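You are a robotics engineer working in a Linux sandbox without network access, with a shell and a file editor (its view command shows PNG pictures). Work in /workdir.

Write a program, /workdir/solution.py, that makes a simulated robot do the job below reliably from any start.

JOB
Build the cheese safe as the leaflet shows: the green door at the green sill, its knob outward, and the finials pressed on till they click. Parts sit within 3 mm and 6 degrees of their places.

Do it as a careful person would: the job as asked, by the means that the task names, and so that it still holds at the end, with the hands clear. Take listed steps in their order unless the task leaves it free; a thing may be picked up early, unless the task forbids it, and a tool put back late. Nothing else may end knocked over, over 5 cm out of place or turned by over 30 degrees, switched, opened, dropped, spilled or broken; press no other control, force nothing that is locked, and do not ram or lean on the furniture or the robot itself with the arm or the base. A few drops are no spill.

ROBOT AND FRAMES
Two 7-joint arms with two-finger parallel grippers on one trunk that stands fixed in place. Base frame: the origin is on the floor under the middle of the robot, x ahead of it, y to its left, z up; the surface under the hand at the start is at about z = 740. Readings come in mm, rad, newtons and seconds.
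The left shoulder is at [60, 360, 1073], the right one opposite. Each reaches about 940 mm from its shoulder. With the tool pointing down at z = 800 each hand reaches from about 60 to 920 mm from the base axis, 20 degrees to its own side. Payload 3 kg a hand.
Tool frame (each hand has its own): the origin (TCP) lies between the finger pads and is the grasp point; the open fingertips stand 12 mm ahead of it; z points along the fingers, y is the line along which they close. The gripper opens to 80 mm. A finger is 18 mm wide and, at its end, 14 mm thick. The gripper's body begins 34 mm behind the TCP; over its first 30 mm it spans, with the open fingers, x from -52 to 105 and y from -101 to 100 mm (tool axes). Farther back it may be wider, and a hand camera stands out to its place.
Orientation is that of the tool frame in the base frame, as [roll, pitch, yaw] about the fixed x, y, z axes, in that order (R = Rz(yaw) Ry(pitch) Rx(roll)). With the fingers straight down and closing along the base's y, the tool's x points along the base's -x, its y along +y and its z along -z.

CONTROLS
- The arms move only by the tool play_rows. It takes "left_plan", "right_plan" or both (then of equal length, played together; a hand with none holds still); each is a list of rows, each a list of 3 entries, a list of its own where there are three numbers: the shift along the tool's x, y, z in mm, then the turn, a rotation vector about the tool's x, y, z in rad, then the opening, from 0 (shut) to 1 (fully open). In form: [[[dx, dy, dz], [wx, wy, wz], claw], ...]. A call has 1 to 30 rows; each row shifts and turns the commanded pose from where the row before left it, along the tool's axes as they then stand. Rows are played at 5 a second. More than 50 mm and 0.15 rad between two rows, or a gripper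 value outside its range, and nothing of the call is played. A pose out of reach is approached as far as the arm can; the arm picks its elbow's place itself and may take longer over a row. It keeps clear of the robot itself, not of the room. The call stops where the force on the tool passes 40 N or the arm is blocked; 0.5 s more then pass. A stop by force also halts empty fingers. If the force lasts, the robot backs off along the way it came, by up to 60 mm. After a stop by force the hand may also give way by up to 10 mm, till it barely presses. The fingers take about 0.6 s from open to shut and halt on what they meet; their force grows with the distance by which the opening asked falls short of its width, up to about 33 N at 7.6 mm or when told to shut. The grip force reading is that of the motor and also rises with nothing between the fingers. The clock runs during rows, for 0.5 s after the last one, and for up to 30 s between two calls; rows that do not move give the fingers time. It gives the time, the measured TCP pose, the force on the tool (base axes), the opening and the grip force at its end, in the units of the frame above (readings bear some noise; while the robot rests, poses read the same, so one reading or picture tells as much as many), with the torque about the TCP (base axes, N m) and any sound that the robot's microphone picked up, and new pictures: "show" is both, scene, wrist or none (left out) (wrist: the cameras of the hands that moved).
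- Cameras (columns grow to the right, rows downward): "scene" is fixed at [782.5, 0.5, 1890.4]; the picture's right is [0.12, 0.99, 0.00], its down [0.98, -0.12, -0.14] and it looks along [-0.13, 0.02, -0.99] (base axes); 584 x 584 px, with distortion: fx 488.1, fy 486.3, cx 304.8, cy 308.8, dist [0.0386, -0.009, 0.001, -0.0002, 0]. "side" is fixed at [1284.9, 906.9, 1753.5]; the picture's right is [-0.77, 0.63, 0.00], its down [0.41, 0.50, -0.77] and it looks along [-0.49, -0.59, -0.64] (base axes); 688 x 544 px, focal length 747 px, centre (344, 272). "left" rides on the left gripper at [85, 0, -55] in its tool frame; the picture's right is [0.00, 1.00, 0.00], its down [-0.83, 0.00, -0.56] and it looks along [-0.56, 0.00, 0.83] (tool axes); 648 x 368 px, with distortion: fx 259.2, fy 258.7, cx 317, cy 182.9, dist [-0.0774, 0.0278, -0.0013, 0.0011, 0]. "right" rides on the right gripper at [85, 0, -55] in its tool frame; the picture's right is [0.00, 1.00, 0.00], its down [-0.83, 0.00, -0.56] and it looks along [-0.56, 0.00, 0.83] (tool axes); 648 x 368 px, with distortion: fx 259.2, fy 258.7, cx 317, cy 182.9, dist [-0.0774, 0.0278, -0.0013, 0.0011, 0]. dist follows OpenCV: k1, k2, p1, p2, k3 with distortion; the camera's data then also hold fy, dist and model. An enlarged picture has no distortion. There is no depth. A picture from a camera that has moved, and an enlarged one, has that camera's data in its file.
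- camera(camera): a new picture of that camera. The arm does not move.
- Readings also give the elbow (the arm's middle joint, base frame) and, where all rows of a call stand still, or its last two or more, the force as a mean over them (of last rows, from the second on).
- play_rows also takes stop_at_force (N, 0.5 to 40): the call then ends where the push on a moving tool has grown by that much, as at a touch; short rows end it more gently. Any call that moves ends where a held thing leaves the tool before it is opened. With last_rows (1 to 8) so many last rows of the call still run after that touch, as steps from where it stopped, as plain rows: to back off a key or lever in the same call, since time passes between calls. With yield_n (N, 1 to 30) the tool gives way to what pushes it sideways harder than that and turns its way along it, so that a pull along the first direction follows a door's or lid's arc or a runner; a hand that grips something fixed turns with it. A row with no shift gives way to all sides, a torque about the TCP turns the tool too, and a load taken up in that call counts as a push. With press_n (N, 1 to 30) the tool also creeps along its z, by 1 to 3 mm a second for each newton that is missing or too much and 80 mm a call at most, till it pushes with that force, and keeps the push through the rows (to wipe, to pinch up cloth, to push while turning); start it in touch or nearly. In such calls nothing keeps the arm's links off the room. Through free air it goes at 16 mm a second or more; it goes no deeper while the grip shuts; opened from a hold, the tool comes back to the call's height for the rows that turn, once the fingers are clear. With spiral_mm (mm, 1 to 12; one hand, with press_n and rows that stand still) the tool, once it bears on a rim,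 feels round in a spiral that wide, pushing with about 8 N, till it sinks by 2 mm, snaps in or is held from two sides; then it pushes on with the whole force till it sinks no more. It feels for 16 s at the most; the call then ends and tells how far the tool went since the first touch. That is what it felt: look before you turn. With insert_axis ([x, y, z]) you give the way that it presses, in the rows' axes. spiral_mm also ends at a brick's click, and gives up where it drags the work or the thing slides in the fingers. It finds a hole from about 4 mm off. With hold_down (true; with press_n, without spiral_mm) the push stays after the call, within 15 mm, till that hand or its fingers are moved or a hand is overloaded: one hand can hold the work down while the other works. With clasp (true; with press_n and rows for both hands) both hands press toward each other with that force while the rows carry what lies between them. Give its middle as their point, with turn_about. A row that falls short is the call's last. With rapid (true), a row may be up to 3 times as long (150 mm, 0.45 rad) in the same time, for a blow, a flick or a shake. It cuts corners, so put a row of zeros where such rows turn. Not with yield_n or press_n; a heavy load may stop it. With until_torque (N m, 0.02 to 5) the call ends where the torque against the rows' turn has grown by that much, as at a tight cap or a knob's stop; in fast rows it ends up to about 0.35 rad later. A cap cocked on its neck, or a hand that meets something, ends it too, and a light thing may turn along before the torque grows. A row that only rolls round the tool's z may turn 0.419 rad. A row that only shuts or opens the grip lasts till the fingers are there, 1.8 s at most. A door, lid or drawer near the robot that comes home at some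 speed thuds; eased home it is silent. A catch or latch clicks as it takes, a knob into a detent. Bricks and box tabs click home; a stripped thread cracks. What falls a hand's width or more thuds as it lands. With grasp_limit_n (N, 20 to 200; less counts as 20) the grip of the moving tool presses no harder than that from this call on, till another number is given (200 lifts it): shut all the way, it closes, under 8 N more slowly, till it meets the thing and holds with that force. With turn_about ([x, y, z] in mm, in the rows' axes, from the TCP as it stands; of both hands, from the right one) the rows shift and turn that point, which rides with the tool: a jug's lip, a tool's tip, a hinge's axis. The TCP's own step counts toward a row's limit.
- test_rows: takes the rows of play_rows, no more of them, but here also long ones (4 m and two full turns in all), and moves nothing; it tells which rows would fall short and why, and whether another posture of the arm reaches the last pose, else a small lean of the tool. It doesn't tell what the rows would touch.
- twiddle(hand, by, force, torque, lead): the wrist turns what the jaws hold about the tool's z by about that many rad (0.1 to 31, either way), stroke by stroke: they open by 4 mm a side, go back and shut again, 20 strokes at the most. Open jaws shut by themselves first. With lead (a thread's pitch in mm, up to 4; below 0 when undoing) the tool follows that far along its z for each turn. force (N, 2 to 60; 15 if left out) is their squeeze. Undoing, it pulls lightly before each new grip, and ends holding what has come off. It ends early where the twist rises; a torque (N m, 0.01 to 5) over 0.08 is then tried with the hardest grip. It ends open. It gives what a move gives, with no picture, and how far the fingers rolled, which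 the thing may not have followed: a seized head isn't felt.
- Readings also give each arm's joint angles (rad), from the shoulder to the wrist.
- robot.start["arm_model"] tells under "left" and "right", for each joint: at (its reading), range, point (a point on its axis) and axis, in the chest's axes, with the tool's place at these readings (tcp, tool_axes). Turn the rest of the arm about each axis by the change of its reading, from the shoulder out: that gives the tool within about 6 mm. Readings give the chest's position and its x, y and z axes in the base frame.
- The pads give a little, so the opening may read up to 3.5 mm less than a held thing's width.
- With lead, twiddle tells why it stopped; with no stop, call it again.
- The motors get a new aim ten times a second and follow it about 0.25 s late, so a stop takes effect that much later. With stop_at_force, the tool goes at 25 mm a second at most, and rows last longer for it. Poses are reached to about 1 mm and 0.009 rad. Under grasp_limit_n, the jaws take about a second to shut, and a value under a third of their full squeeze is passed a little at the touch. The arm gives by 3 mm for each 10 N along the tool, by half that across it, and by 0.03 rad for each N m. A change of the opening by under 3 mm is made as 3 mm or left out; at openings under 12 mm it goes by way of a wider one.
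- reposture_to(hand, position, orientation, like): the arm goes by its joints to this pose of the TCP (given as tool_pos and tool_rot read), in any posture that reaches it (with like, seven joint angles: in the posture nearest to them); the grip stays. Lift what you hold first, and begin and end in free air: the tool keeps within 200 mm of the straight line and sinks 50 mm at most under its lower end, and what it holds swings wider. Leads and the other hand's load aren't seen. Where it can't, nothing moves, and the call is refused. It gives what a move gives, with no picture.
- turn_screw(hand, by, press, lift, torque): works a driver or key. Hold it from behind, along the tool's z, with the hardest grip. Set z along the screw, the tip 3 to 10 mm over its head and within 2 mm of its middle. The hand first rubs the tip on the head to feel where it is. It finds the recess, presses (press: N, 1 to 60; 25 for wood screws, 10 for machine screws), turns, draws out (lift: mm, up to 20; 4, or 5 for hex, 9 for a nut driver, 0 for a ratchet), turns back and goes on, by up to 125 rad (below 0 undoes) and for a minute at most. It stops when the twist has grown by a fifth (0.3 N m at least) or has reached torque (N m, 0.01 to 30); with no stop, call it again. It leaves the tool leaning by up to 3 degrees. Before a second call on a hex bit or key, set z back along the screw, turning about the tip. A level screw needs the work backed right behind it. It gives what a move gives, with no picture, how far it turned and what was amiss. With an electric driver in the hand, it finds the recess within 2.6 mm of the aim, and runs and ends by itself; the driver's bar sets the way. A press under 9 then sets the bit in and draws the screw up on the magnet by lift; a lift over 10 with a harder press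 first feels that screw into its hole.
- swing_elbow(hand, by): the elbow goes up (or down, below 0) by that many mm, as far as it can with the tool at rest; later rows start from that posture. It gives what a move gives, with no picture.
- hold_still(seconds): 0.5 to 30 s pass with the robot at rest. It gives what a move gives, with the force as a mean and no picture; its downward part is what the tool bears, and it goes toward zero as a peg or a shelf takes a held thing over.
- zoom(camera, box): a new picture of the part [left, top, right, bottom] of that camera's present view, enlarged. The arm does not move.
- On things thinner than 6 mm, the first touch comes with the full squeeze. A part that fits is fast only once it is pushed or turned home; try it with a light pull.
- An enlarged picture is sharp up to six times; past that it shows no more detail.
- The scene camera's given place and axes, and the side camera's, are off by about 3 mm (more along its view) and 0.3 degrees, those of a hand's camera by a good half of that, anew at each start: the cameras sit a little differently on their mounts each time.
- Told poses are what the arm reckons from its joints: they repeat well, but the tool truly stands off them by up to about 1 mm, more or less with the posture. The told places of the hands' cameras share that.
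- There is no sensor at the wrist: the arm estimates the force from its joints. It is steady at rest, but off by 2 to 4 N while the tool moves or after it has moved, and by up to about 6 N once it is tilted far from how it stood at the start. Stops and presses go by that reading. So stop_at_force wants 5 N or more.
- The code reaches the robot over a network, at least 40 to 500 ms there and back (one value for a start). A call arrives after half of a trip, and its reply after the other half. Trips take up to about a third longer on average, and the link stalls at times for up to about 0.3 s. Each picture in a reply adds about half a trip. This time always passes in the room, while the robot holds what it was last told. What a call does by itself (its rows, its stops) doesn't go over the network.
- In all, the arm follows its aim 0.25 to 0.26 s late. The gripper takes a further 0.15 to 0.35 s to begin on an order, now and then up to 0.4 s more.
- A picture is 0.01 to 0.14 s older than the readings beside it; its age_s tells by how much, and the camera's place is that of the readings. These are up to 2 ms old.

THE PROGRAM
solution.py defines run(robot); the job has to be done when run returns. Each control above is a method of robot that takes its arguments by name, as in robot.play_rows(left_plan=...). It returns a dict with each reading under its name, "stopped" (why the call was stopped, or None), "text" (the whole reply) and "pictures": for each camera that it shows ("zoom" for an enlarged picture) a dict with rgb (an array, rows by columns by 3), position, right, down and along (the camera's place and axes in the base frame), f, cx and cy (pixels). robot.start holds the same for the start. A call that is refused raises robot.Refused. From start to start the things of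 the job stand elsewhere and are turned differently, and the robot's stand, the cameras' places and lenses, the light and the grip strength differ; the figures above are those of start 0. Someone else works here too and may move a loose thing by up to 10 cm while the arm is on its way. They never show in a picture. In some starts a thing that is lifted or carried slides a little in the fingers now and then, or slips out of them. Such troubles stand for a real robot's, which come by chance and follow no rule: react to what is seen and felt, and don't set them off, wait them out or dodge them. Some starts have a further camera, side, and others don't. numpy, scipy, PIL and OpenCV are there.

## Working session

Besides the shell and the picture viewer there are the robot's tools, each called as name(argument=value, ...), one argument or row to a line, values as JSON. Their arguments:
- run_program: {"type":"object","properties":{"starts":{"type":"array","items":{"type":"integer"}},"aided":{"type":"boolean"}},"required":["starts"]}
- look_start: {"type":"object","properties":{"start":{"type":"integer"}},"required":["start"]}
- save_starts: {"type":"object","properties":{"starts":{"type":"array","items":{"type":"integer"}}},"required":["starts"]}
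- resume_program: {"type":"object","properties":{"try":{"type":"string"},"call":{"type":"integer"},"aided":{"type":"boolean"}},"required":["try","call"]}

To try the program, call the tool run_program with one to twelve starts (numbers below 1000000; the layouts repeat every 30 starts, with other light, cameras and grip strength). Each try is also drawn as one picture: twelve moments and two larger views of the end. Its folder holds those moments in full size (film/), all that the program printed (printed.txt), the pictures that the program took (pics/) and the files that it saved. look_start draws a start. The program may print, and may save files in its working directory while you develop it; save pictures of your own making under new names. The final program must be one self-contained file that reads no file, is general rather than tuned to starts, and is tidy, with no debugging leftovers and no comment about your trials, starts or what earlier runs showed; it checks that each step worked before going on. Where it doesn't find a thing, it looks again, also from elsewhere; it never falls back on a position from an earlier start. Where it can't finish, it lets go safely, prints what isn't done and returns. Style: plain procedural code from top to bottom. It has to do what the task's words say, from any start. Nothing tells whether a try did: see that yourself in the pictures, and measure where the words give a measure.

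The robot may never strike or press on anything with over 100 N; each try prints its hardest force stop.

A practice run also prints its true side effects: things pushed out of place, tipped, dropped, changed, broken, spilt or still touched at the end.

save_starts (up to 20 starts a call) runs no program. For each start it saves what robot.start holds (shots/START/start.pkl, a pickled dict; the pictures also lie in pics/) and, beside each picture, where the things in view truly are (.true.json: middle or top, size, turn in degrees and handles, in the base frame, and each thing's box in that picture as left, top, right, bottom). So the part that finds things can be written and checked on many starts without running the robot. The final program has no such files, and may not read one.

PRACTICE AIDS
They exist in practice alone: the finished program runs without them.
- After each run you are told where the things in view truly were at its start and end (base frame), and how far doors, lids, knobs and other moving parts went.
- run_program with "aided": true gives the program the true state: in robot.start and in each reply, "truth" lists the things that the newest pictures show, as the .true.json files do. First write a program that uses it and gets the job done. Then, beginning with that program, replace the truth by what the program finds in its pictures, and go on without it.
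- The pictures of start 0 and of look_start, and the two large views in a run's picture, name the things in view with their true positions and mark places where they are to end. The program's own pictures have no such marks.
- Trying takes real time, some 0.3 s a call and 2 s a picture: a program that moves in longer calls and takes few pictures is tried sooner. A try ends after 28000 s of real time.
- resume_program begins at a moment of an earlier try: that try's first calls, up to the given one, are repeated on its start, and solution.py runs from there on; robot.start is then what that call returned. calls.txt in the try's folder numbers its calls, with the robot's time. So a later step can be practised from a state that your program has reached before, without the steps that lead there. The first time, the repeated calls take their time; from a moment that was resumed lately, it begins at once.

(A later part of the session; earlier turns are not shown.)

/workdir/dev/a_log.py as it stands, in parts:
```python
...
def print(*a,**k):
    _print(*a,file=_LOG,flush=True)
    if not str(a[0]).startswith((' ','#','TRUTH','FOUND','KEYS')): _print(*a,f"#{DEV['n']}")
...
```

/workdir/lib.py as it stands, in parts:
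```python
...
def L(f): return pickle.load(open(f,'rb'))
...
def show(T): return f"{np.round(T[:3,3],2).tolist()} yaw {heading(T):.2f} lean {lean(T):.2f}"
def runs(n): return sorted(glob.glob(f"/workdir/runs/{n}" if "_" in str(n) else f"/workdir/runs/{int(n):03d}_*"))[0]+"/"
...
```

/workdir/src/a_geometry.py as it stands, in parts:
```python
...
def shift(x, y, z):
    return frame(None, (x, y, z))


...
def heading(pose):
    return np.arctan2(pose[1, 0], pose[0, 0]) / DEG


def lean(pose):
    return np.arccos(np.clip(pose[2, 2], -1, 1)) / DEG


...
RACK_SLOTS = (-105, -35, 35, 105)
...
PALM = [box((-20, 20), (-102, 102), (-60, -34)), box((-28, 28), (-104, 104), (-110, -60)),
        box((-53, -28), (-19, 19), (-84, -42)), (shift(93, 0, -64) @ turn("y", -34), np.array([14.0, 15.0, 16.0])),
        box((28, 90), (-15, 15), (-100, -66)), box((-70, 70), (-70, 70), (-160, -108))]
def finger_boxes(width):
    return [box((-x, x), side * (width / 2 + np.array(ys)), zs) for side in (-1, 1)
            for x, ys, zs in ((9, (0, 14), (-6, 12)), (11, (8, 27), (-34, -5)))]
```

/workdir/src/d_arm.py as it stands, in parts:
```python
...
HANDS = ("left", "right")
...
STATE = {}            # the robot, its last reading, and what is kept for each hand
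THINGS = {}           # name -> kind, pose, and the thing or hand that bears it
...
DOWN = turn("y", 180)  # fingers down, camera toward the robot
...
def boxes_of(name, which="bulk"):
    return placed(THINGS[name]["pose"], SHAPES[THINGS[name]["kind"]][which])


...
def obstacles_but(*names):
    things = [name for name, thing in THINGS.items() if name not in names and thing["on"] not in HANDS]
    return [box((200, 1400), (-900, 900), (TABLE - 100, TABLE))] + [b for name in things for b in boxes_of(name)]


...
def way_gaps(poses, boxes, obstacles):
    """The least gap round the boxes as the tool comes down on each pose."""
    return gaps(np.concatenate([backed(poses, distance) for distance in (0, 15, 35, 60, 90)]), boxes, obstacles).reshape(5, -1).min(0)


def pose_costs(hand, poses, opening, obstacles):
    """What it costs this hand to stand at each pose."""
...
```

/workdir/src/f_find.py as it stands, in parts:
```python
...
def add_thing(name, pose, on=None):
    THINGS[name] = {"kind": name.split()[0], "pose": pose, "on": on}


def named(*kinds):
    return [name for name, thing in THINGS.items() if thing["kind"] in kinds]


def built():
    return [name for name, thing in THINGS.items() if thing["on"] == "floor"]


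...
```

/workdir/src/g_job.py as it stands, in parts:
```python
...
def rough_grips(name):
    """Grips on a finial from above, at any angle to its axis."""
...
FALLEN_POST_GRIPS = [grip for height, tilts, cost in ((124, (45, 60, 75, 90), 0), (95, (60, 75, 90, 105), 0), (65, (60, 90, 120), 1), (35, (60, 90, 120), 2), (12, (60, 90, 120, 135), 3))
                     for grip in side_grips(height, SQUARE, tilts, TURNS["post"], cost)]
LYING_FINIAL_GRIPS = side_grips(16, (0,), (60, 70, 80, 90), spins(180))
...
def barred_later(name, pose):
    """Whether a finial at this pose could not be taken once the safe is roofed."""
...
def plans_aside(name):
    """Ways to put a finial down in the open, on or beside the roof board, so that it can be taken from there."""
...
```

```bash
cd /workdir; grep -v -e '^    fit' -e '^    green' -e '^TRUTH' -e '^FOUND' -e 'true#' runs/025_start6/log.txt | cut -c1-250 | head -90
```

```text
    find floor (0.38, 0.93)
    find roof (0.34, 0.79)
    find rack (0.36, 0.63)
    find board (0.39, '')
    find leaflet (0.32, 0.83)
    #21 l [699.0, 83.2, 776.3] F[-0.5, 0.3, 0.7] w80.1 {'stop_at_force': 6} | stopped in row 8 (left hand): the force on the tool passed its limit at 40 N (the readings are from after the stop); the commanded pose is now the measured one
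    #23 l [700.0, 82.5, 776.2] F[1.5, 0.4, -0.5] w80.1 {'press_n': 15} | stopped in row 2 (left hand): the force on the tool passed its limit at 40 N (the readings are from after the stop); the commanded pose is now the measured one
    #32 l [697.9, 82.6, 776.1] F[0.7, 0.0, -0.6] w80.1 {'stop_at_force': 6} | stopped in row 8 (left hand): TOUCH
    #33 l [699.3, 81.3, 776.2] F[-0.9, 0.4, 2.0] w79.8 {'press_n': 15} | stopped in row 5 (left hand): the force on the tool passed its limit at 40 N (the readings are from after the stop); the commanded pose is now the measured one
    #34 l [676.2, 78.8, 776.2] F[1.6, 0.4, -0.4] w80.1 {'press_n': 15} | stopped in row 8 (left hand): the force on the tool passed its limit at 40 N (the readings are from after the stop); the commanded pose is now the measured one
    #43 l [686.9, 82.2, 776.2] F[-0.6, 0.4, -0.1] w80.1 {'stop_at_force': 6} | stopped in row 7 (left hand): TOUCH
    finial_in [14, 15] [753.0, 285.0, 755.0] ([750.9, 286.4, 766.4], [0.75, 0.66, 0.01])
    finial_in [16, 17] [744.0, 222.0, 755.0] ([741.6, 219.9, 758.0], [-0.01, -0.59, -0.81])
    grooves post 1 [515.5, -94.5, 765.7] y-0.7 l0.0
    grooves post 2 [585.3, -94.7, 765.7] y90.0 l0.0
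    grooves post 3 [655.1, -95.0, 765.7] y179.9 l0.0
    grooves post 4 [724.8, -95.3, 765.7] y89.6 l0.0
#66 t148 plan post 2: left c0.7 to 3 tilt 0/0 yaw -180/-91 q[0.4, 0.4, 0.3, 1.6, -0.1, 1.2, -2.4] w24
    #80 l [705.8, 153.9, 900.1] F[0.4, -2.1, -1.2] w23.7 {'stop_at_force': 8} | stopped in row 7 (left hand): TOUCH
#88 t194 plan post 3: right c0.7 to 0 tilt 0/0 yaw -0/89 q[0.3, 0.3, 0.2, 1.6, -0.1, 1.2, 0.5] w24
    #95 r [654.8, -94.9, 1086.2] F[0.6, 1.8, -0.2] w0.0 {} | stopped in row 5 (right hand): the held thing left the tool; the commanded pose is now the measured one
Taking stock again: the post 3 slipped out of the fingers
    finial_in [45, 46] [750.0, 285.0, 764.0] ([751.1, 285.5, 764.5], [0.74, 0.67, 0.01])
    finial_in [47, 48] [742.0, 221.0, 759.0] ([741.6, 219.4, 758.1], [-0.0, -0.6, -0.8])
#149 t331 plan post 3: right c0.7 to 0 tilt 0/0 yaw -1/90 q[0.3, 0.3, 0.2, 1.6, -0.1, 1.2, 0.5] w24
    #162 r [546.3, 156.5, 897.0] F[0.2, 1.0, 0.9] w24.0 {'stop_at_force': 8} | stopped in row 8 (right hand): TOUCH
#168 t367 plan post 4: right c0.4 to 2 tilt 0/0 yaw 90/89 q[0.2, 0.3, 0.2, 1.6, -0.1, 1.2, -1.1] w24
    #181 r [701.6, -9.0, 898.7] F[-0.7, 1.1, -0.1] w23.7 {'stop_at_force': 8} | stopped in row 7 (right hand): TOUCH
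#189 t408 plan post 1: left c0.3 to 1 tilt 0/0 yaw -91/-92 q[1.0, 0.3, -0.3, 1.7, 0.1, 1.2, -0.9] w24
    #203 l [542.9, -6.2, 911.2] F[-0.2, -0.1, -1.6] w23.7 {'stop_at_force': 8} | stopped in row 4 (left hand): TOUCH
    #209 l [543.4, -4.4, 899.6] F[0.2, -0.2, -0.7] w23.7 {'stop_at_force': 8} | stopped in row 7 (left hand): TOUCH
    grooves post 1 [540.6, -5.1, 763.3] y-1.0 l0.0
    grooves post 2 [704.3, 153.1, 763.8] y177.3 l0.0
    grooves post 4 [699.8, -8.5, 763.4] y88.3 l0.0
    grooves post 3 [544.9, 155.3, 763.4] y-91.9 l0.0
#222 t473 plan panel 3: right c1.3 to 1 tilt 0/0 yaw 90/-1 q[0.1, 0.2, 0.1, 1.9, -0.0, 1.1, -1.4] w2
    #238 r [601.2, 153.6, 876.4] F[-1.1, 2.6, 0.6] w2.1 {'stop_at_force': 8} | stopped in row 17 (right hand): TOUCH
#246 t526 plan panel 1: left c0.9 to 0 tilt 0/0 yaw -90/-92 q[1.1, 0.4, -0.2, 1.6, 0.1, 1.2, -0.7] w2
    #261 l [704.8, 90.7, 876.0] F[-0.1, 0.7, -2.5] w2.1 {'stop_at_force': 8} | stopped in row 17 (left hand): TOUCH
#268 t574 plan panel 2: right c0.6 to 2 tilt 0/0 yaw 90/89 q[0.1, -0.0, 0.1, 2.1, 0.0, 1.1, -1.4] w2
    #282 r [543.6, 55.0, 997.0] F[-1.1, 0.5, -0.3] w2.1 {'stop_at_force': 8} | stopped in row 15 (right hand): TOUCH
SLID panel #286 s0.53 d[-0.9, 0.3, -0.6] r[0.0, -11.8, -0.1]
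    #290 r [544.8, 54.5, 876.5] F[-0.4, 1.4, -2.2] w2.1 {'stop_at_force': 8} | stopped in row 15 (right hand): TOUCH
#297 t631 plan door: right c0.8 to 0 tilt 0/0 yaw 90/-1 q[0.1, 0.3, 0.1, 1.6, -0.0, 1.2, -1.4] w2
    #313 r [598.2, -6.1, 876.2] F[-2.6, 1.1, 0.0] w2.1 {'stop_at_force': 8} | stopped in row 16 (right hand): TOUCH
#326 t692 plan roof: left c0.7 to 0 tilt 15/15 yaw 3/-1 q[0.0, 0.1, 0.0, 1.9, 0.0, 1.4, 0.1] w26
    #340 l [625.6, 74.4, 937.1] F[-0.6, 0.3, -4.0] w26.1 {'stop_at_force': 8} | stopped in row 12 (left hand): TOUCH
    finial_in [89, 90] [750.0, 285.0, 764.0] ([751.3, 286.2, 765.6], [0.74, 0.67, 0.02])
    finial_in [91, 92] [742.0, 220.0, 759.0] ([741.9, 219.9, 758.3], [-0.01, -0.58, -0.81])
    finial_in [93, 94] [735.0, 447.0, 767.0] ([730.4, 446.1, 771.4], [-0.0, 0.0, 1.0])
    finial_in [95, 96] [738.0, 387.0, 767.0] ([734.1, 385.8, 769.5], [-0.0, 0.0, 1.0])
#363 t753 plan finial 3: left c1.0 to 3 tilt 0/0 yaw -30/-31 q[-0.1, 0.3, -0.1, 1.6, 0.0, 1.2, -0.7] w24
    #376 l [706.1, 153.4, 934.3] F[-0.5, -1.1, 0.0] w22.8 {'stop_at_force': 8} | stopped in row 9 (left hand): TOUCH
    #379 l [707.9, 152.8, 933.2] F[-2.9, -0.5, 13.7] w22.8 {} | heard: snap
#386 t790 plan finial 4: left c1.0 to 2 tilt 0/0 yaw 30/29 q[-0.0, 0.3, -0.0, 1.6, 0.0, 1.2, 0.5] w24
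    #399 l [703.6, -6.6, 934.2] F[-0.1, 0.7, 0.5] w22.8 {'stop_at_force': 8} | stopped in row 7 (left hand): TOUCH
#409 t827 plan finial 1: left c5.9 to None tilt 20/70 yaw 42/-91 q[-0.0, 0.5, 0.1, 1.3, 0.2, 1.6, 0.8] w24
    #422 l [627.2, 163.9, 931.9] F[0.9, 0.3, -1.1] w22.5 {'stop_at_force': 8} | stopped in row 5 (left hand): TOUCH
    finial_in [107, 108] [627.0, 157.0, 933.0] ([625.9, 158.9, 932.8], [0.0, 0.0, 1.0])
#432 t872 plan finial 1: left c1.0 to 0 tilt 0/0 yaw 30/29 q[0.2, 0.2, 0.2, 1.9, -0.0, 1.1, 0.9] w24
    #445 l [546.9, 156.6, 934.8] F[-2.0, -0.8, -0.2] w22.2 {'stop_at_force': 8} | stopped in row 8 (left hand): TOUCH
    #446 l [547.0, 157.1, 933.5] F[-2.1, -0.4, 9.3] w22.2 {} | heard: snap
Taking stock again: there is no way to take the next part
    finial_in [121, 122] [742.0, 221.0, 759.0] ([741.8, 218.9, 757.0], [-0.01, -0.6, -0.8])
Taking stock again: there is no way to take the next part
    finial_in [131, 132] [742.0, 220.0, 758.0] ([742.3, 219.4, 758.6], [-0.01, -0.6, -0.8])
Taking stock again: there is no way to take the next part
    finial_in [141, 142] [742.0, 220.0, 760.0] ([742.0, 218.9, 757.0], [-0.01, -0.6, -0.8])
Taking stock again: there is no way to take the next part
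    finial_in [151, 152] [742.0, 220.0, 758.0] ([742.1, 219.5, 757.6], [-0.01, -0.59, -0.81])
Taking stock again: there is no way to take the next part
Not in place: finial 2, finial 4
calls 527 sim 1114.4 real 1221
```

```bash
cd /workdir; grep -B14 -A12 'does not sit' runs/025_start18/log.txt | cut -c1-250; grep -B10 -A3 'did not close' runs/025_start18/log.txt | cut -c1-250; grep 'passed\|40 N' runs/025_start18/log.txt | cut -c1-250
```

```text
    #160 l [529.9, -1.9, 899.3] F[-1.3, 0.5, 0.4] w23.8 {'stop_at_force': 8} | stopped in row 6 (left hand): TOUCH
    fit29 post* [37] s0.47 d[0.2, 1.0, -0.7] r[0.3, -0.1, -0.0] -> [530.6, -1.7, 762.6] y1.4 l0.3
    grooves post 1 [530.1, -1.7, 763.4] y1.7 l0.0
    grooves post 2 [686.8, 161.8, 763.6] y-178.6 l0.0
    grooves post 3 [526.6, 158.1, 763.7] y-87.5 l0.0
    grooves post 4 [691.4, 1.0, 763.3] y91.1 l0.0
#173 t411 plan panel 3: right c1.2 to 2 tilt 0/0 yaw 90/1 q[0.1, 0.2, 0.1, 1.9, -0.0, 1.1, -1.4] w2
    fit30 panel* [41] s0.50 d[-1.2, -0.2, 0.1] r[0.0, -0.0, -0.1] -> [654.6, -235.0, 752.1] y0.1 l0.0
    fit31 comb [42] s0.59 d[-1.0, 1.3, 1.1] r[0.0, 0.0, -0.3] -> [609.4, 78.0, 764.4] y-178.9 l0.0
    fit32 comb [43] s0.47 d[0.2, -0.5, -1.6] r[0.0, 0.0, 0.0] -> [609.2, 78.4, 762.9] y-178.9 l0.0
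    fit33 panelH [42, 43] s0.42 d[-0.6, -0.1, 0.0] r[0.0, -0.0, 0.1] -> [607.6, 157.0, 956.1] y-88.8 l0.5
      true#188 post [687, 159, 842] -178
    #189 r [585.1, 158.4, 876.1] F[-0.2, 0.6, 0.4] w2.0 {'stop_at_force': 8} | stopped in row 17 (right hand): TOUCH
    fit34 panel* [44] s0.62 d[-0.2, 0.0, 15.5] r[0.1, -0.3, -0.4] -> [607.9, 158.1, 779.9] y-89.3 l0.3
Taking stock again: the panel 3 does not sit in its place
    fit35 comb* [45, 46, 47, 48, 49, 50] s0.37 d[0.4, 0.4, -0.5] r[0.0, -0.0, 0.1] -> [609.1, 77.6, 764.0] y-178.8 l0.0
    fit36 comb* [45, 46, 47, 48, 49, 50] s0.36 d[-0.2, -0.1, -0.5] r[-0.0, 0.0, -0.1] -> [620.5, -195.0, 739.5] y0.1 l0.0
    fit37 comb* [45, 46, 47, 48, 49, 50] s0.34 d[-0.1, 0.7, 1.1] r[0.0, 0.0, 0.1] -> [617.3, 358.6, 741.1] y-0.3 l0.0
    fit38 panel* [51, 52] s0.37 d[2.1, -1.0, -1.2] r[-0.1, -0.2, -0.4] -> [608.4, 159.7, 762.8] y90.8 l0.2
TRUTH at stock floor [609, 78, 752] -89; post [690, -1, 842] 91; post [527, 157, 842] -89; post [687, 159, 842] -178; post [530, -3, 842] 1; door [730, -235, 821] 90; panel [608, 158, 833] 1; panel [585, -235, 821] 90; panel [515, -235, 821] 90; roof
FOUND floor [609.1, 77.6, 764.0] y-178.8 l0.0; roof [587.7, 358.7, 762.0] y-0.0 l0.0; rack [620.5, -195.0, 740.0] y0.1 l0.0; board [617.3, 358.6, 740.0] y-0.3 l0.0; leaflet [350.6, 414.8, 740.0] y0.1 l0.0; finial 1 [728.5, 537.3, 752.0] y0.0 l90.0; f
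#219 t524 plan panel 2: right c1.1 to 0 tilt 0/0 yaw 90/1 q[0.1, -0.0, 0.1, 2.1, 0.0, 1.1, -1.4] w2
    fit39 panel* [55] s0.48 d[-1.1, -0.2, 0.1] r[-0.0, -0.0, -0.0] -> [584.5, -235.3, 752.1] y0.0 l0.0
    fit40 comb [56] s0.46 d[-0.8, -0.1, -0.5] r[0.0, 0.0, -0.3] -> [609.8, 77.7, 763.5] y-179.1 l0.0
    fit41 comb [57] s0.42 d[0.3, -2.2, 0.5] r[-0.0, 0.0, 0.0] -> [609.5, 79.9, 764.0] y-179.1 l0.0
    fit42 panelH [56, 57] s0.44 d[-1.8, 0.1, 1.8] r[-0.0, 0.6, -0.1] -> [612.0, -2.8, 954.7] y-88.7 l0.5
      true#234 post [691, -1, 842] 91
    fit59 finial [81] s0.65 d[-0.2, 0.0, -1.5] r[-0.0, 0.0, 0.0] -> [736.1, 448.8, 750.5] y0.0 l0.0
    fit60 finialH [82] s0.61 d[-1.0, 0.0, 1.8] r[0.2, 0.2, 0.0] -> [687.1, 160.0, 985.6] y-119.4 l0.5
    fit61 comb [82] s0.39 d[-0.3, -0.4, 0.5] r[0.0, -0.0, 0.2] -> [610.5, 79.7, 763.2] y-178.8 l0.0
    fit62 finialH [83] s0.61 d[0.0, 0.2, 0.2] r[-0.1, 0.1, -0.0] -> [688.8, 161.4, 944.8] y-118.4 l0.1
    fit63 comb [82, 83] s0.40 d[0.1, -0.1, -0.1] r[0.0, -0.0, -0.0] -> [610.4, 79.7, 763.1] y-178.8 l0.0
    #343 l [689.8, 161.6, 933.6] F[-0.3, 0.7, -1.7] w22.7 {'stop_at_force': 8} | heard: snap / stopped in row 8 (left hand): TOUCH
      true#345 roof [609, 78, 932] 91
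    fit64 finial* [84] s0.69 d[0.7, -0.7, -0.3] r[-0.1, 0.1, -0.0] -> [687.8, 161.1, 914.7] y-118.8 l0.1
#350 t816 plan finial 4: left c1.0 to 3 tilt 0/0 yaw 30/31 q[-0.0, 0.3, -0.0, 1.6, 0.0, 1.2, 0.5] w24
    fit65 finial [85] s0.63 d[0.6, -0.8, -1.2] r[0.0, 0.0, -0.0] -> [736.6, 388.5, 750.3] y-0.0 l0.0
Taking stock again: the fingers did not close on the finial 4
    fit66 comb* [86, 87, 88, 89, 90, 91] s0.38 d[0.9, 1.5, 0.1] r[0.0, -0.0, 0.2] -> [609.5, 78.2, 763.2] y-178.6 l0.0
    fit67 rack* [86, 87, 88, 89, 90, 91] s0.38 d[-0.5, 1.2, -0.7] r[-0.0, 0.0, -0.2] -> [620.0, -193.9, 739.3] y-0.1 l0.0
    fit68 board* [86, 87, 88, 89, 90, 91] s0.39 d[0.4, 0.7, 2.3] r[0.0, -0.0, 0.1] -> [617.7, 359.3, 742.3] y-0.1 l0.0
    #298 l [588.8, 358.9, 794.6] F[1.3, -2.4, 1.1] w26.0 {} | stopped in row 1 (left hand): the force on the tool passed its limit at 40 N (the readings are from after the stop); the commanded pose is now the measured one
```

```bash
cd /workdir; cat t16.py; python - <<'E'
from lib import *
def dump(run,a,b):
    C=L(runs(run)+'calls.pkl'); print(run)
    for i,(n,k,r) in list(enumerate(C))[a:b]:
        if n in('zoom','camera'): print(i,n); continue
        h='left' if 'left_plan' in k or k.get('hand')=='left' else 'right'
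        rows=k.get(h+'_plan',[]); 
        print(i,n[:4],h[0],len(rows),np.round(np.sum([x[0] for x in rows],0),1).tolist() if rows else '',{a:b for a,b in k.items() if a in('press_n','stop_at_force')},r[h+'_tool_pos'],np.round(r[h+'_tool_rot'],2).tolist(),'F',r[h+'_force'],r[h+'_width'],(r['stopped'] or '')[:60],r.get('heard') or '',round(r['time']))
dump('025_start6',18,25); dump('025_start6',31,34); dump('025_start6',41,46); dump('025_start6',385,393)
dump('025_start18',284,291); dump('025_start18',338,344)
print(L(runs('025_start6')+'calls.pkl')[20][2]['left_joint angles'])
E
grep -n 'true#35[0-9]\|true#36[0-9]\|true#37' runs/025_start18/log.txt | cut -c1-200;  grep -A12 'did not close' runs/025_start18/log.txt | cut -c1-900 | tail -8
```

```text
from lib import *
import sys
d=runs(sys.argv[1]); C=L(d+'calls.pkl')
for i,(n,k,r) in list(enumerate(C))[int(sys.argv[2]):int(sys.argv[3])]:
    h='left' if 'left_plan' in k or k.get('hand')=='left' or k.get('camera')=='left' else 'right'
    if n in('zoom','camera'): print(i,n,k); continue
    T=frame(Rotation.from_euler('xyz',r[h+'_tool_rot']).as_matrix(),r[h+'_tool_pos'])
    print(i,len(k.get(h+'_plan',[])),r[h+'_tool_pos'],r[h+'_tool_rot'],'tip',carry(T,[0,0,147]).round(1),r[h+'_force'],r[h+'_torque'],bool(r['stopped']))
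025_start6
18 zoom
19 play l 7 [-1.4, 1.5, 174.9] {} [699.4, 83.6, 790.9] [3.14, 0.01, 3.08] F [-0.7, 0.9, -0.8] 80.1   55
20 play l 8 [0.2, -0.1, 21.0] {'stop_at_force': 6} [699.0, 83.2, 776.3] [3.14, 0.0, 3.08] F [-0.5, 0.3, 0.7] 80.1 stopped in row 8 (left hand): the force on the tool passed i  57
21 play l 5 [0, 0, 0] {'press_n': 15} [700.8, 82.3, 776.2] [-3.14, 0.01, 3.08] F [-5.3, 1.5, 16.2] 79.8   58
22 play l 21 [98.1, -10.5, -0.9] {'press_n': 15} [700.0, 82.5, 776.2] [3.14, 0.01, 3.08] F [1.5, 0.4, -0.5] 80.1 stopped in row 2 (left hand): the force on the tool passed i  60
23 play l 4 [-0.3, 0.0, -25.0] {} [700.8, 82.1, 801.6] [3.14, 0.01, 3.08] F [-0.9, 1.0, -1.5] 80.1   61
24 play l 5 [-2.0, 0.1, -170.0] {} [700.2, 83.0, 971.8] [-3.14, 0.01, 3.08] F [-0.1, -1.0, -0.9] 80.1   63
025_start6
31 play l 8 [-1.2, 0.2, 20.7] {'stop_at_force': 6} [697.9, 82.6, 776.1] [-3.14, 0.0, 3.08] F [0.7, 0.0, -0.6] 80.1 stopped in row 8 (left hand): the force on the tool changed   73
32 play l 5 [0, 0, 0] {'press_n': 15} [699.3, 81.3, 776.2] [-3.14, -0.0, 3.08] F [-0.9, 0.4, 2.0] 79.8 stopped in row 5 (left hand): the force on the tool passed i  74
33 play l 21 [97.1, -10.7, 0.2] {'press_n': 15} [676.2, 78.8, 776.2] [-3.14, 0.01, 3.1] F [1.6, 0.4, -0.4] 80.1 stopped in row 8 (left hand): the force on the tool passed i  77
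025_start6
41 play l 7 [-0.1, -0.0, 174.9] {} [686.5, 82.2, 790.4] [-3.14, -0.0, 3.09] F [-1.6, -1.0, -0.9] 80.1   88
42 play l 8 [-0.1, -0.2, 20.9] {'stop_at_force': 6} [686.9, 82.2, 776.2] [-3.14, -0.0, 3.09] F [-0.6, 0.4, -0.1] 80.1 stopped in row 7 (left hand): the force on the tool changed   90
43 play l 5 [0, 0, 0] {'press_n': 18} [687.9, 80.8, 776.1] [-3.14, 0.0, 3.09] F [-6.3, 2.2, 18.8] 79.8   92
44 play l 19 [86.8, -8.1, -0.0] {'press_n': 18} [603.7, 73.8, 776.2] [-3.14, 0.01, 3.13] F [5.1, -2.3, 19.0] 80.1   96
45 play l 4 [-0.2, -0.0, -25.0] {} [600.2, 76.2, 789.6] [3.13, -0.0, 3.13] F [-0.4, -0.8, -0.6] 80.1   97
025_start6
385 play l 4 [-0.3, -0.2, 10.0] {'stop_at_force': 10} [703.3, -6.5, 954.0] [3.14, 0.01, -2.64] F [0.4, -0.7, -1.2] 22.8   812
386 play l 9 [0.2, -0.3, 29.0] {'stop_at_force': 8} [703.6, -6.6, 934.2] [3.14, 0.01, -2.64] F [-0.1, 0.7, 0.5] 22.8 stopped in row 7 (left hand): the force on the tool changed   814
387 play l 5 [0.1, -0.0, 6.0] {} [704.0, -6.8, 934.0] [3.14, 0.01, -2.64] F [-0.9, 0.9, 8.8] 22.8   815
388 play l 3 [0.0, -0.0, 2.4] {} [704.5, -6.9, 933.9] [3.14, 0.01, -2.64] F [-1.2, 1.1, 11.9] 22.8   817
389 play l 3 [0.0, -0.0, 2.1] {} [705.0, -7.0, 933.8] [-3.14, 0.01, -2.64] F [-1.7, 1.0, 15.0] 22.8   818
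390 play l 5 [-0.1, 0.1, -10.5] {} [703.1, -5.9, 934.1] [3.14, 0.01, -2.64] F [0.0, -0.4, -0.3] 22.8   820
391 play l 2 [0, 0, 0] {} [703.1, -5.8, 934.1] [3.14, 0.01, -2.64] F [-0.5, 0.2, -0.7] 43.8   821
392 play l 6 [-0.4, 0.0, -40.0] {} [703.6, -6.2, 974.3] [3.14, 0.01, -2.64] F [-0.6, 0.6, -0.8] 43.8   823
025_start18
284 play l 3 [-2.5, 0.2, 10.1] {} [588.1, 358.6, 837.7] [3.14, -0.26, 3.14] F [0.0, -0.4, 0.7] 45.8   710
285 play l 13 [-12.0, 0.1, 45.3] {'stop_at_force': 10} [587.8, 359.2, 791.1] [3.14, -0.26, 3.14] F [-0.1, -2.5, 0.2] 45.8   713
286 play l 2 [0, 0, 0] {} [588.8, 358.9, 794.6] [3.14, -0.26, 3.14] F [1.3, -2.4, 1.1] 26.0 stopped in row 1 (left hand): the force on the tool passed i  715
287 play l 2 [0, 0, 0] {} [588.9, 359.0, 794.6] [3.14, -0.26, 3.14] F [1.5, -2.0, -1.0] 26.0   716
288 play l 6 [6.4, 0.0, -24.2] {} [589.0, 359.5, 818.8] [3.14, -0.26, 3.14] F [0.9, -0.8, -3.3] 26.0   718
289 play l 6 [46.2, 0.1, -174.5] {} [589.3, 359.3, 999.8] [3.14, -0.26, 3.14] F [1.7, -0.9, -2.5] 26.0   720
290 play l 15 [-18.3, -280.0, -5.0] {} [610.5, 79.8, 1000.1] [-3.14, -0.26, -3.13] F [-1.6, 0.2, -1.2] 26.0   724
025_start18
338 zoom
339 play l 3 [-0.0, -1.1, 9.7] {} [737.1, 389.1, 807.5] [3.14, 0.0, -2.62] F [0.8, -0.2, 0.2] 43.7   821
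340 play l 11 [0.1, -0.1, 38.1] {'stop_at_force': 10} [736.6, 389.3, 768.8] [3.14, 0.0, -2.62] F [0.5, -0.1, 2.4] 43.7   824
341 play l 2 [0, 0, 0] {} [736.5, 389.2, 768.7] [3.14, 0.0, -2.62] F [0.5, -0.1, 2.3] 0.0   826
342 play l 2 [0, 0, 0] {} [736.5, 389.2, 768.7] [3.14, 0.0, -2.62] F [0.5, -0.1, 2.4] 36.0   828
343 play l 6 [-0.0, -0.0, -40.0] {} [736.6, 389.3, 808.9] [3.14, 0.0, -2.62] F [-0.3, 0.0, 0.4] 36.0   830
[0.291, 0.862, 0.138, 1.566, -0.164, 0.721, 0.447]
    green 0.69 [687.0, 369.0, 767.0]
    green 0.53 [690.0, 369.0, 785.0]
    green 0.00 [744.0, 84.0, 931.0]
TRUTH at stock floor [609, 78, 752] -89; post [691, -1, 842] 91; post [527, 156, 842] -86; post [688, 160, 842] -179; post [531, -4, 842] 1; door [524, 76, 833] -89; panel [608, 158, 833] 1; panel [612, -2, 833] 1; panel [689, 78, 833] 91; roof [609, 78, 932] 91; finial [712, 536, 752] -90 t90; finial [629, 539, 752] 180 t90; finial [687, 367, 768] 93; finial [688, 160, 933] 90
FOUND floor [609.5, 78.2, 764.0] y-178.6 l0.0; rack [620.0, -193.9, 740.0] y-0.1 l0.0; board [617.7, 359.3, 740.0] y-0.1 l0.0; leaflet [350.6, 414.8, 740.0] y0.1 l0.0; finial 1 [728.0, 537.3, 752.0] y0.0 l90.0; finial 2 [629.1, 556.3, 752.0] y0.0 l90.0; finial 4 [687.0, 369.0, 752.0] y0.0 l0.0
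    finial_in [97, 98] [713.0, 537.0, 752.0] ([712.0, 537.1, 749.0], [-1.0, -0.0, -0.01])
    finial_in [99, 100] [629.0, 541.0, 752.0] ([628.7, 539.2, 748.8], [-0.01, -1.0, 0.02])
    finial_in [101, 102] [687.0, 369.0, 767.0] ([687.7, 367.5, 765.3], [0.0, -0.0, 1.0])
```

```bash
cd /workdir; cat >> lib.py <<'E'
def load_things(run,n):
    T,arm=L(runs(run)+f'things{n}.pkl'); THINGS.clear(); THINGS.update(T)
    STATE.update(arm=arm,dice=np.random.default_rng(0),setbacks=0)
def why(name,grips,spare):
    ob=obstacles_but(name); out=[]
    for c,g,turns,thick in grips:
        for P in THINGS[name]['pose']@turns@g:
            if abs(P[2,1])>.72 or P[2,2]>0.2: continue
            P=P[None]; out.append((round(lean(P[0]@DOWN)),round(heading(P[0]@DOWN)),g[:3,3].round().tolist(),round(way_gaps(P,PALM,ob)[0]),round(way_gaps(P,finger_boxes(thick+spare),ob)[0]),round(way_gaps(P,PALM,boxes_of(name))[0]),[round(float(pose_costs(h,P,thick+spare,ob)[0]),1) for h in HANDS]))
    return out
def sp(p): return f"{p['hand']} c{p['cost']:.1f} to {p['label']} grip {p['grip'][:3,3].round().tolist()} tilt {lean(p['pick']@DOWN):.0f}/{lean(p['place']@DOWN):.0f} yaw {heading(p['pick']@DOWN):.0f}/{heading(p['place']@DOWN):.0f} at {p['place'][:3,3].round().tolist()}"
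E
python - <<'E'
from lib import *
load_things('025_start0',3); print(show(THINGS['post 3']['pose']))
for r in why('post 3',FALLEN_POST_GRIPS,12):
    if r[2][2]<40: print(r)
load_things('025_start6',3); print(show(THINGS['finial 2']['pose']))
for r in why('finial 2',LYING_FINIAL_GRIPS+rough_grips('finial 2')[::3],12): print(r)
E
```

```text
[686.58, -173.35, 790.03] yaw -2.29 lean 90.39
(32, 91, [-6.0, 0.0, 35.0], -61, -7, -9, [inf, inf])
(9, 85, [-6.0, 0.0, 35.0], -28, -7, 27, [inf, inf])
(31, 80, [-6.0, 0.0, 35.0], -8, -7, 13, [inf, inf])
(32, -89, [-6.0, 0.0, 35.0], -61, -7, 3, [inf, inf])
(9, -95, [-6.0, 0.0, 35.0], -28, -7, 27, [inf, inf])
(31, -100, [-6.0, 0.0, 35.0], -9, -7, 13, [inf, inf])
(32, 91, [-6.0, 0.0, 12.0], -50, -3, -17, [inf, inf])
(9, 85, [-6.0, 0.0, 12.0], -10, 12, 27, [inf, inf])
(31, 80, [-6.0, 0.0, 12.0], -6, 10, 21, [inf, inf])
(45, 76, [-6.0, 0.0, 12.0], -14, 9, 16, [inf, inf])
(32, -89, [-6.0, 0.0, 12.0], -50, -3, 3, [inf, inf])
(9, -95, [-6.0, 0.0, 12.0], -9, 12, 27, [inf, inf])
(31, -100, [-6.0, 0.0, 12.0], 4, 10, 21, [inf, inf])
(45, -104, [-6.0, 0.0, 12.0], -14, 9, 16, [inf, inf])
[742.06, 228.84, 770.14] yaw 88.72 lean 142.88
(83, 89, [6.0, 0.0, 16.0], -68, 2, 21, [inf, inf])
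(73, 89, [6.0, 0.0, 16.0], -67, 3, 23, [inf, inf])
(63, 89, [6.0, 0.0, 16.0], -63, 3, 26, [inf, inf])
(53, 89, [6.0, 0.0, 16.0], -63, 3, 28, [inf, inf])
(83, -91, [-6.0, 0.0, 16.0], -59, 2, 21, [inf, inf])
(73, -91, [-6.0, 0.0, 16.0], -61, 3, 23, [inf, inf])
(63, -91, [-6.0, 0.0, 16.0], -63, 3, 26, [inf, inf])
(53, -91, [-6.0, 0.0, 16.0], -63, 3, 28, [inf, inf])
(45, -91, [-3.0, 0.0, 11.0], -20, 5, 22, [inf, inf])
(0, -91, [-3.0, 0.0, 11.0], -26, 0, 21, [inf, inf])
(45, -91, [-3.0, 0.0, 11.0], -63, 2, 25, [inf, inf])
(15, -61, [-3.0, 0.0, 11.0], -22, -2, 20, [inf, inf])
(30, -61, [-3.0, 0.0, 11.0], -49, -3, 20, [inf, inf])
(30, -31, [-3.0, 0.0, 11.0], -29, -3, 18, [inf, inf])
(15, -31, [-3.0, 0.0, 11.0], -35, -2, 19, [inf, inf])
(45, -1, [-3.0, 0.0, 11.0], -40, -5, 17, [inf, inf])
(0, -1, [-3.0, 0.0, 11.0], -26, 0, 21, [inf, inf])
(45, -1, [-3.0, 0.0, 11.0], 16, -3, 17, [inf, inf])
(15, 29, [-3.0, 0.0, 11.0], -43, -2, 19, [inf, inf])
(30, 29, [-3.0, 0.0, 11.0], -1, -3, 18, [inf, inf])
(30, 59, [-3.0, 0.0, 11.0], -64, -3, 20, [inf, inf])
(15, 59, [-3.0, 0.0, 11.0], -25, -2, 20, [inf, inf])
(45, 89, [-3.0, 0.0, 11.0], -63, 2, 25, [inf, inf])
(0, 89, [-3.0, 0.0, 11.0], -26, 0, 21, [inf, inf])
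(45, 89, [-3.0, 0.0, 11.0], 4, 5, 22, [inf, inf])
(15, 119, [-3.0, 0.0, 11.0], -36, -2, 20, [inf, inf])
(30, 119, [-3.0, 0.0, 11.0], -2, -3, 20, [inf, inf])
(30, 149, [-3.0, 0.0, 11.0], -29, -3, 18, [inf, inf])
(15, 149, [-3.0, 0.0, 11.0], -33, -2, 19, [inf, inf])
(45, 179, [-3.0, 0.0, 11.0], -14, -3, 17, [inf, inf])
(0, 179, [-3.0, 0.0, 11.0], -26, 0, 21, [inf, inf])
(45, 179, [-3.0, 0.0, 11.0], -40, -5, 17, [inf, inf])
(15, -151, [-3.0, 0.0, 11.0], -10, -2, 19, [inf, inf])
(30, -151, [-3.0, 0.0, 11.0], -65, -3, 18, [inf, inf])
(30, -121, [-3.0, 0.0, 11.0], 11, -3, 20, [inf, inf])
(15, -121, [-3.0, 0.0, 11.0], -49, -2, 20, [inf, inf])
```

```bash
cd /workdir; cat >> lib.py <<'E'
def unbuild():
    for k,x in enumerate(RACK_SLOTS,1):
        add_thing(f"post {k}",THINGS['rack']['pose']@shift(x,100,26),'rack'); add_thing(f"panel {k}" if k<4 else 'door',THINGS['rack']['pose']@shift(x,-40,12),'rack')
    add_thing('roof',THINGS['board']['pose']@shift(-30,0,22),'board')
    for n in named('finial'):
        if n in built(): del THINGS[n]
E
python - <<'E'
from lib import *
load_things('025_start6',3); unbuild(); n='finial 2'; t=time.time()
print(barred_later(n,THINGS[n]['pose']),time.time()-t)
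for r in why(n,LYING_FINIAL_GRIPS+rough_grips(n),12):
    if r[3]>0 and r[4]>-1: print(r)
print([sp(p) for p in islice(plans_aside(n),4)],time.time()-t)
E
```

```text
True 0.02727484703063965
(30, -91, [-3.0, 0.0, 11.0], 1, 4, 23, [inf, inf])
(15, -91, [-3.0, 0.0, 11.0], 17, 1, 21, [0.9, inf])
(0, -91, [-3.0, 0.0, 11.0], 24, 0, 21, [inf, inf])
(15, -91, [-3.0, 0.0, 11.0], 27, 1, 21, [0.9, inf])
(30, -91, [-3.0, 0.0, 11.0], 10, 2, 23, [0.8, inf])
(0, -61, [-3.0, 0.0, 11.0], 24, 0, 21, [inf, inf])
(0, -31, [-3.0, 0.0, 11.0], 30, 0, 21, [inf, inf])
(0, -1, [-3.0, 0.0, 11.0], 24, 0, 21, [inf, inf])
(0, 29, [-3.0, 0.0, 11.0], 24, 0, 21, [inf, inf])
(15, 89, [-3.0, 0.0, 11.0], 16, 1, 21, [2.7, inf])
(0, 89, [-3.0, 0.0, 11.0], 24, 0, 21, [inf, inf])
(15, 89, [-3.0, 0.0, 11.0], 17, 1, 21, [0.9, inf])
(30, 89, [-3.0, 0.0, 11.0], 9, 4, 23, [0.7, inf])
(0, 119, [-3.0, 0.0, 11.0], 24, 0, 21, [inf, inf])
(0, 149, [-3.0, 0.0, 11.0], 30, 0, 21, [inf, inf])
(0, 179, [-3.0, 0.0, 11.0], 24, 0, 21, [inf, inf])
(0, -151, [-3.0, 0.0, 11.0], 24, 0, 21, [inf, inf])
[] 14.048628330230713
```

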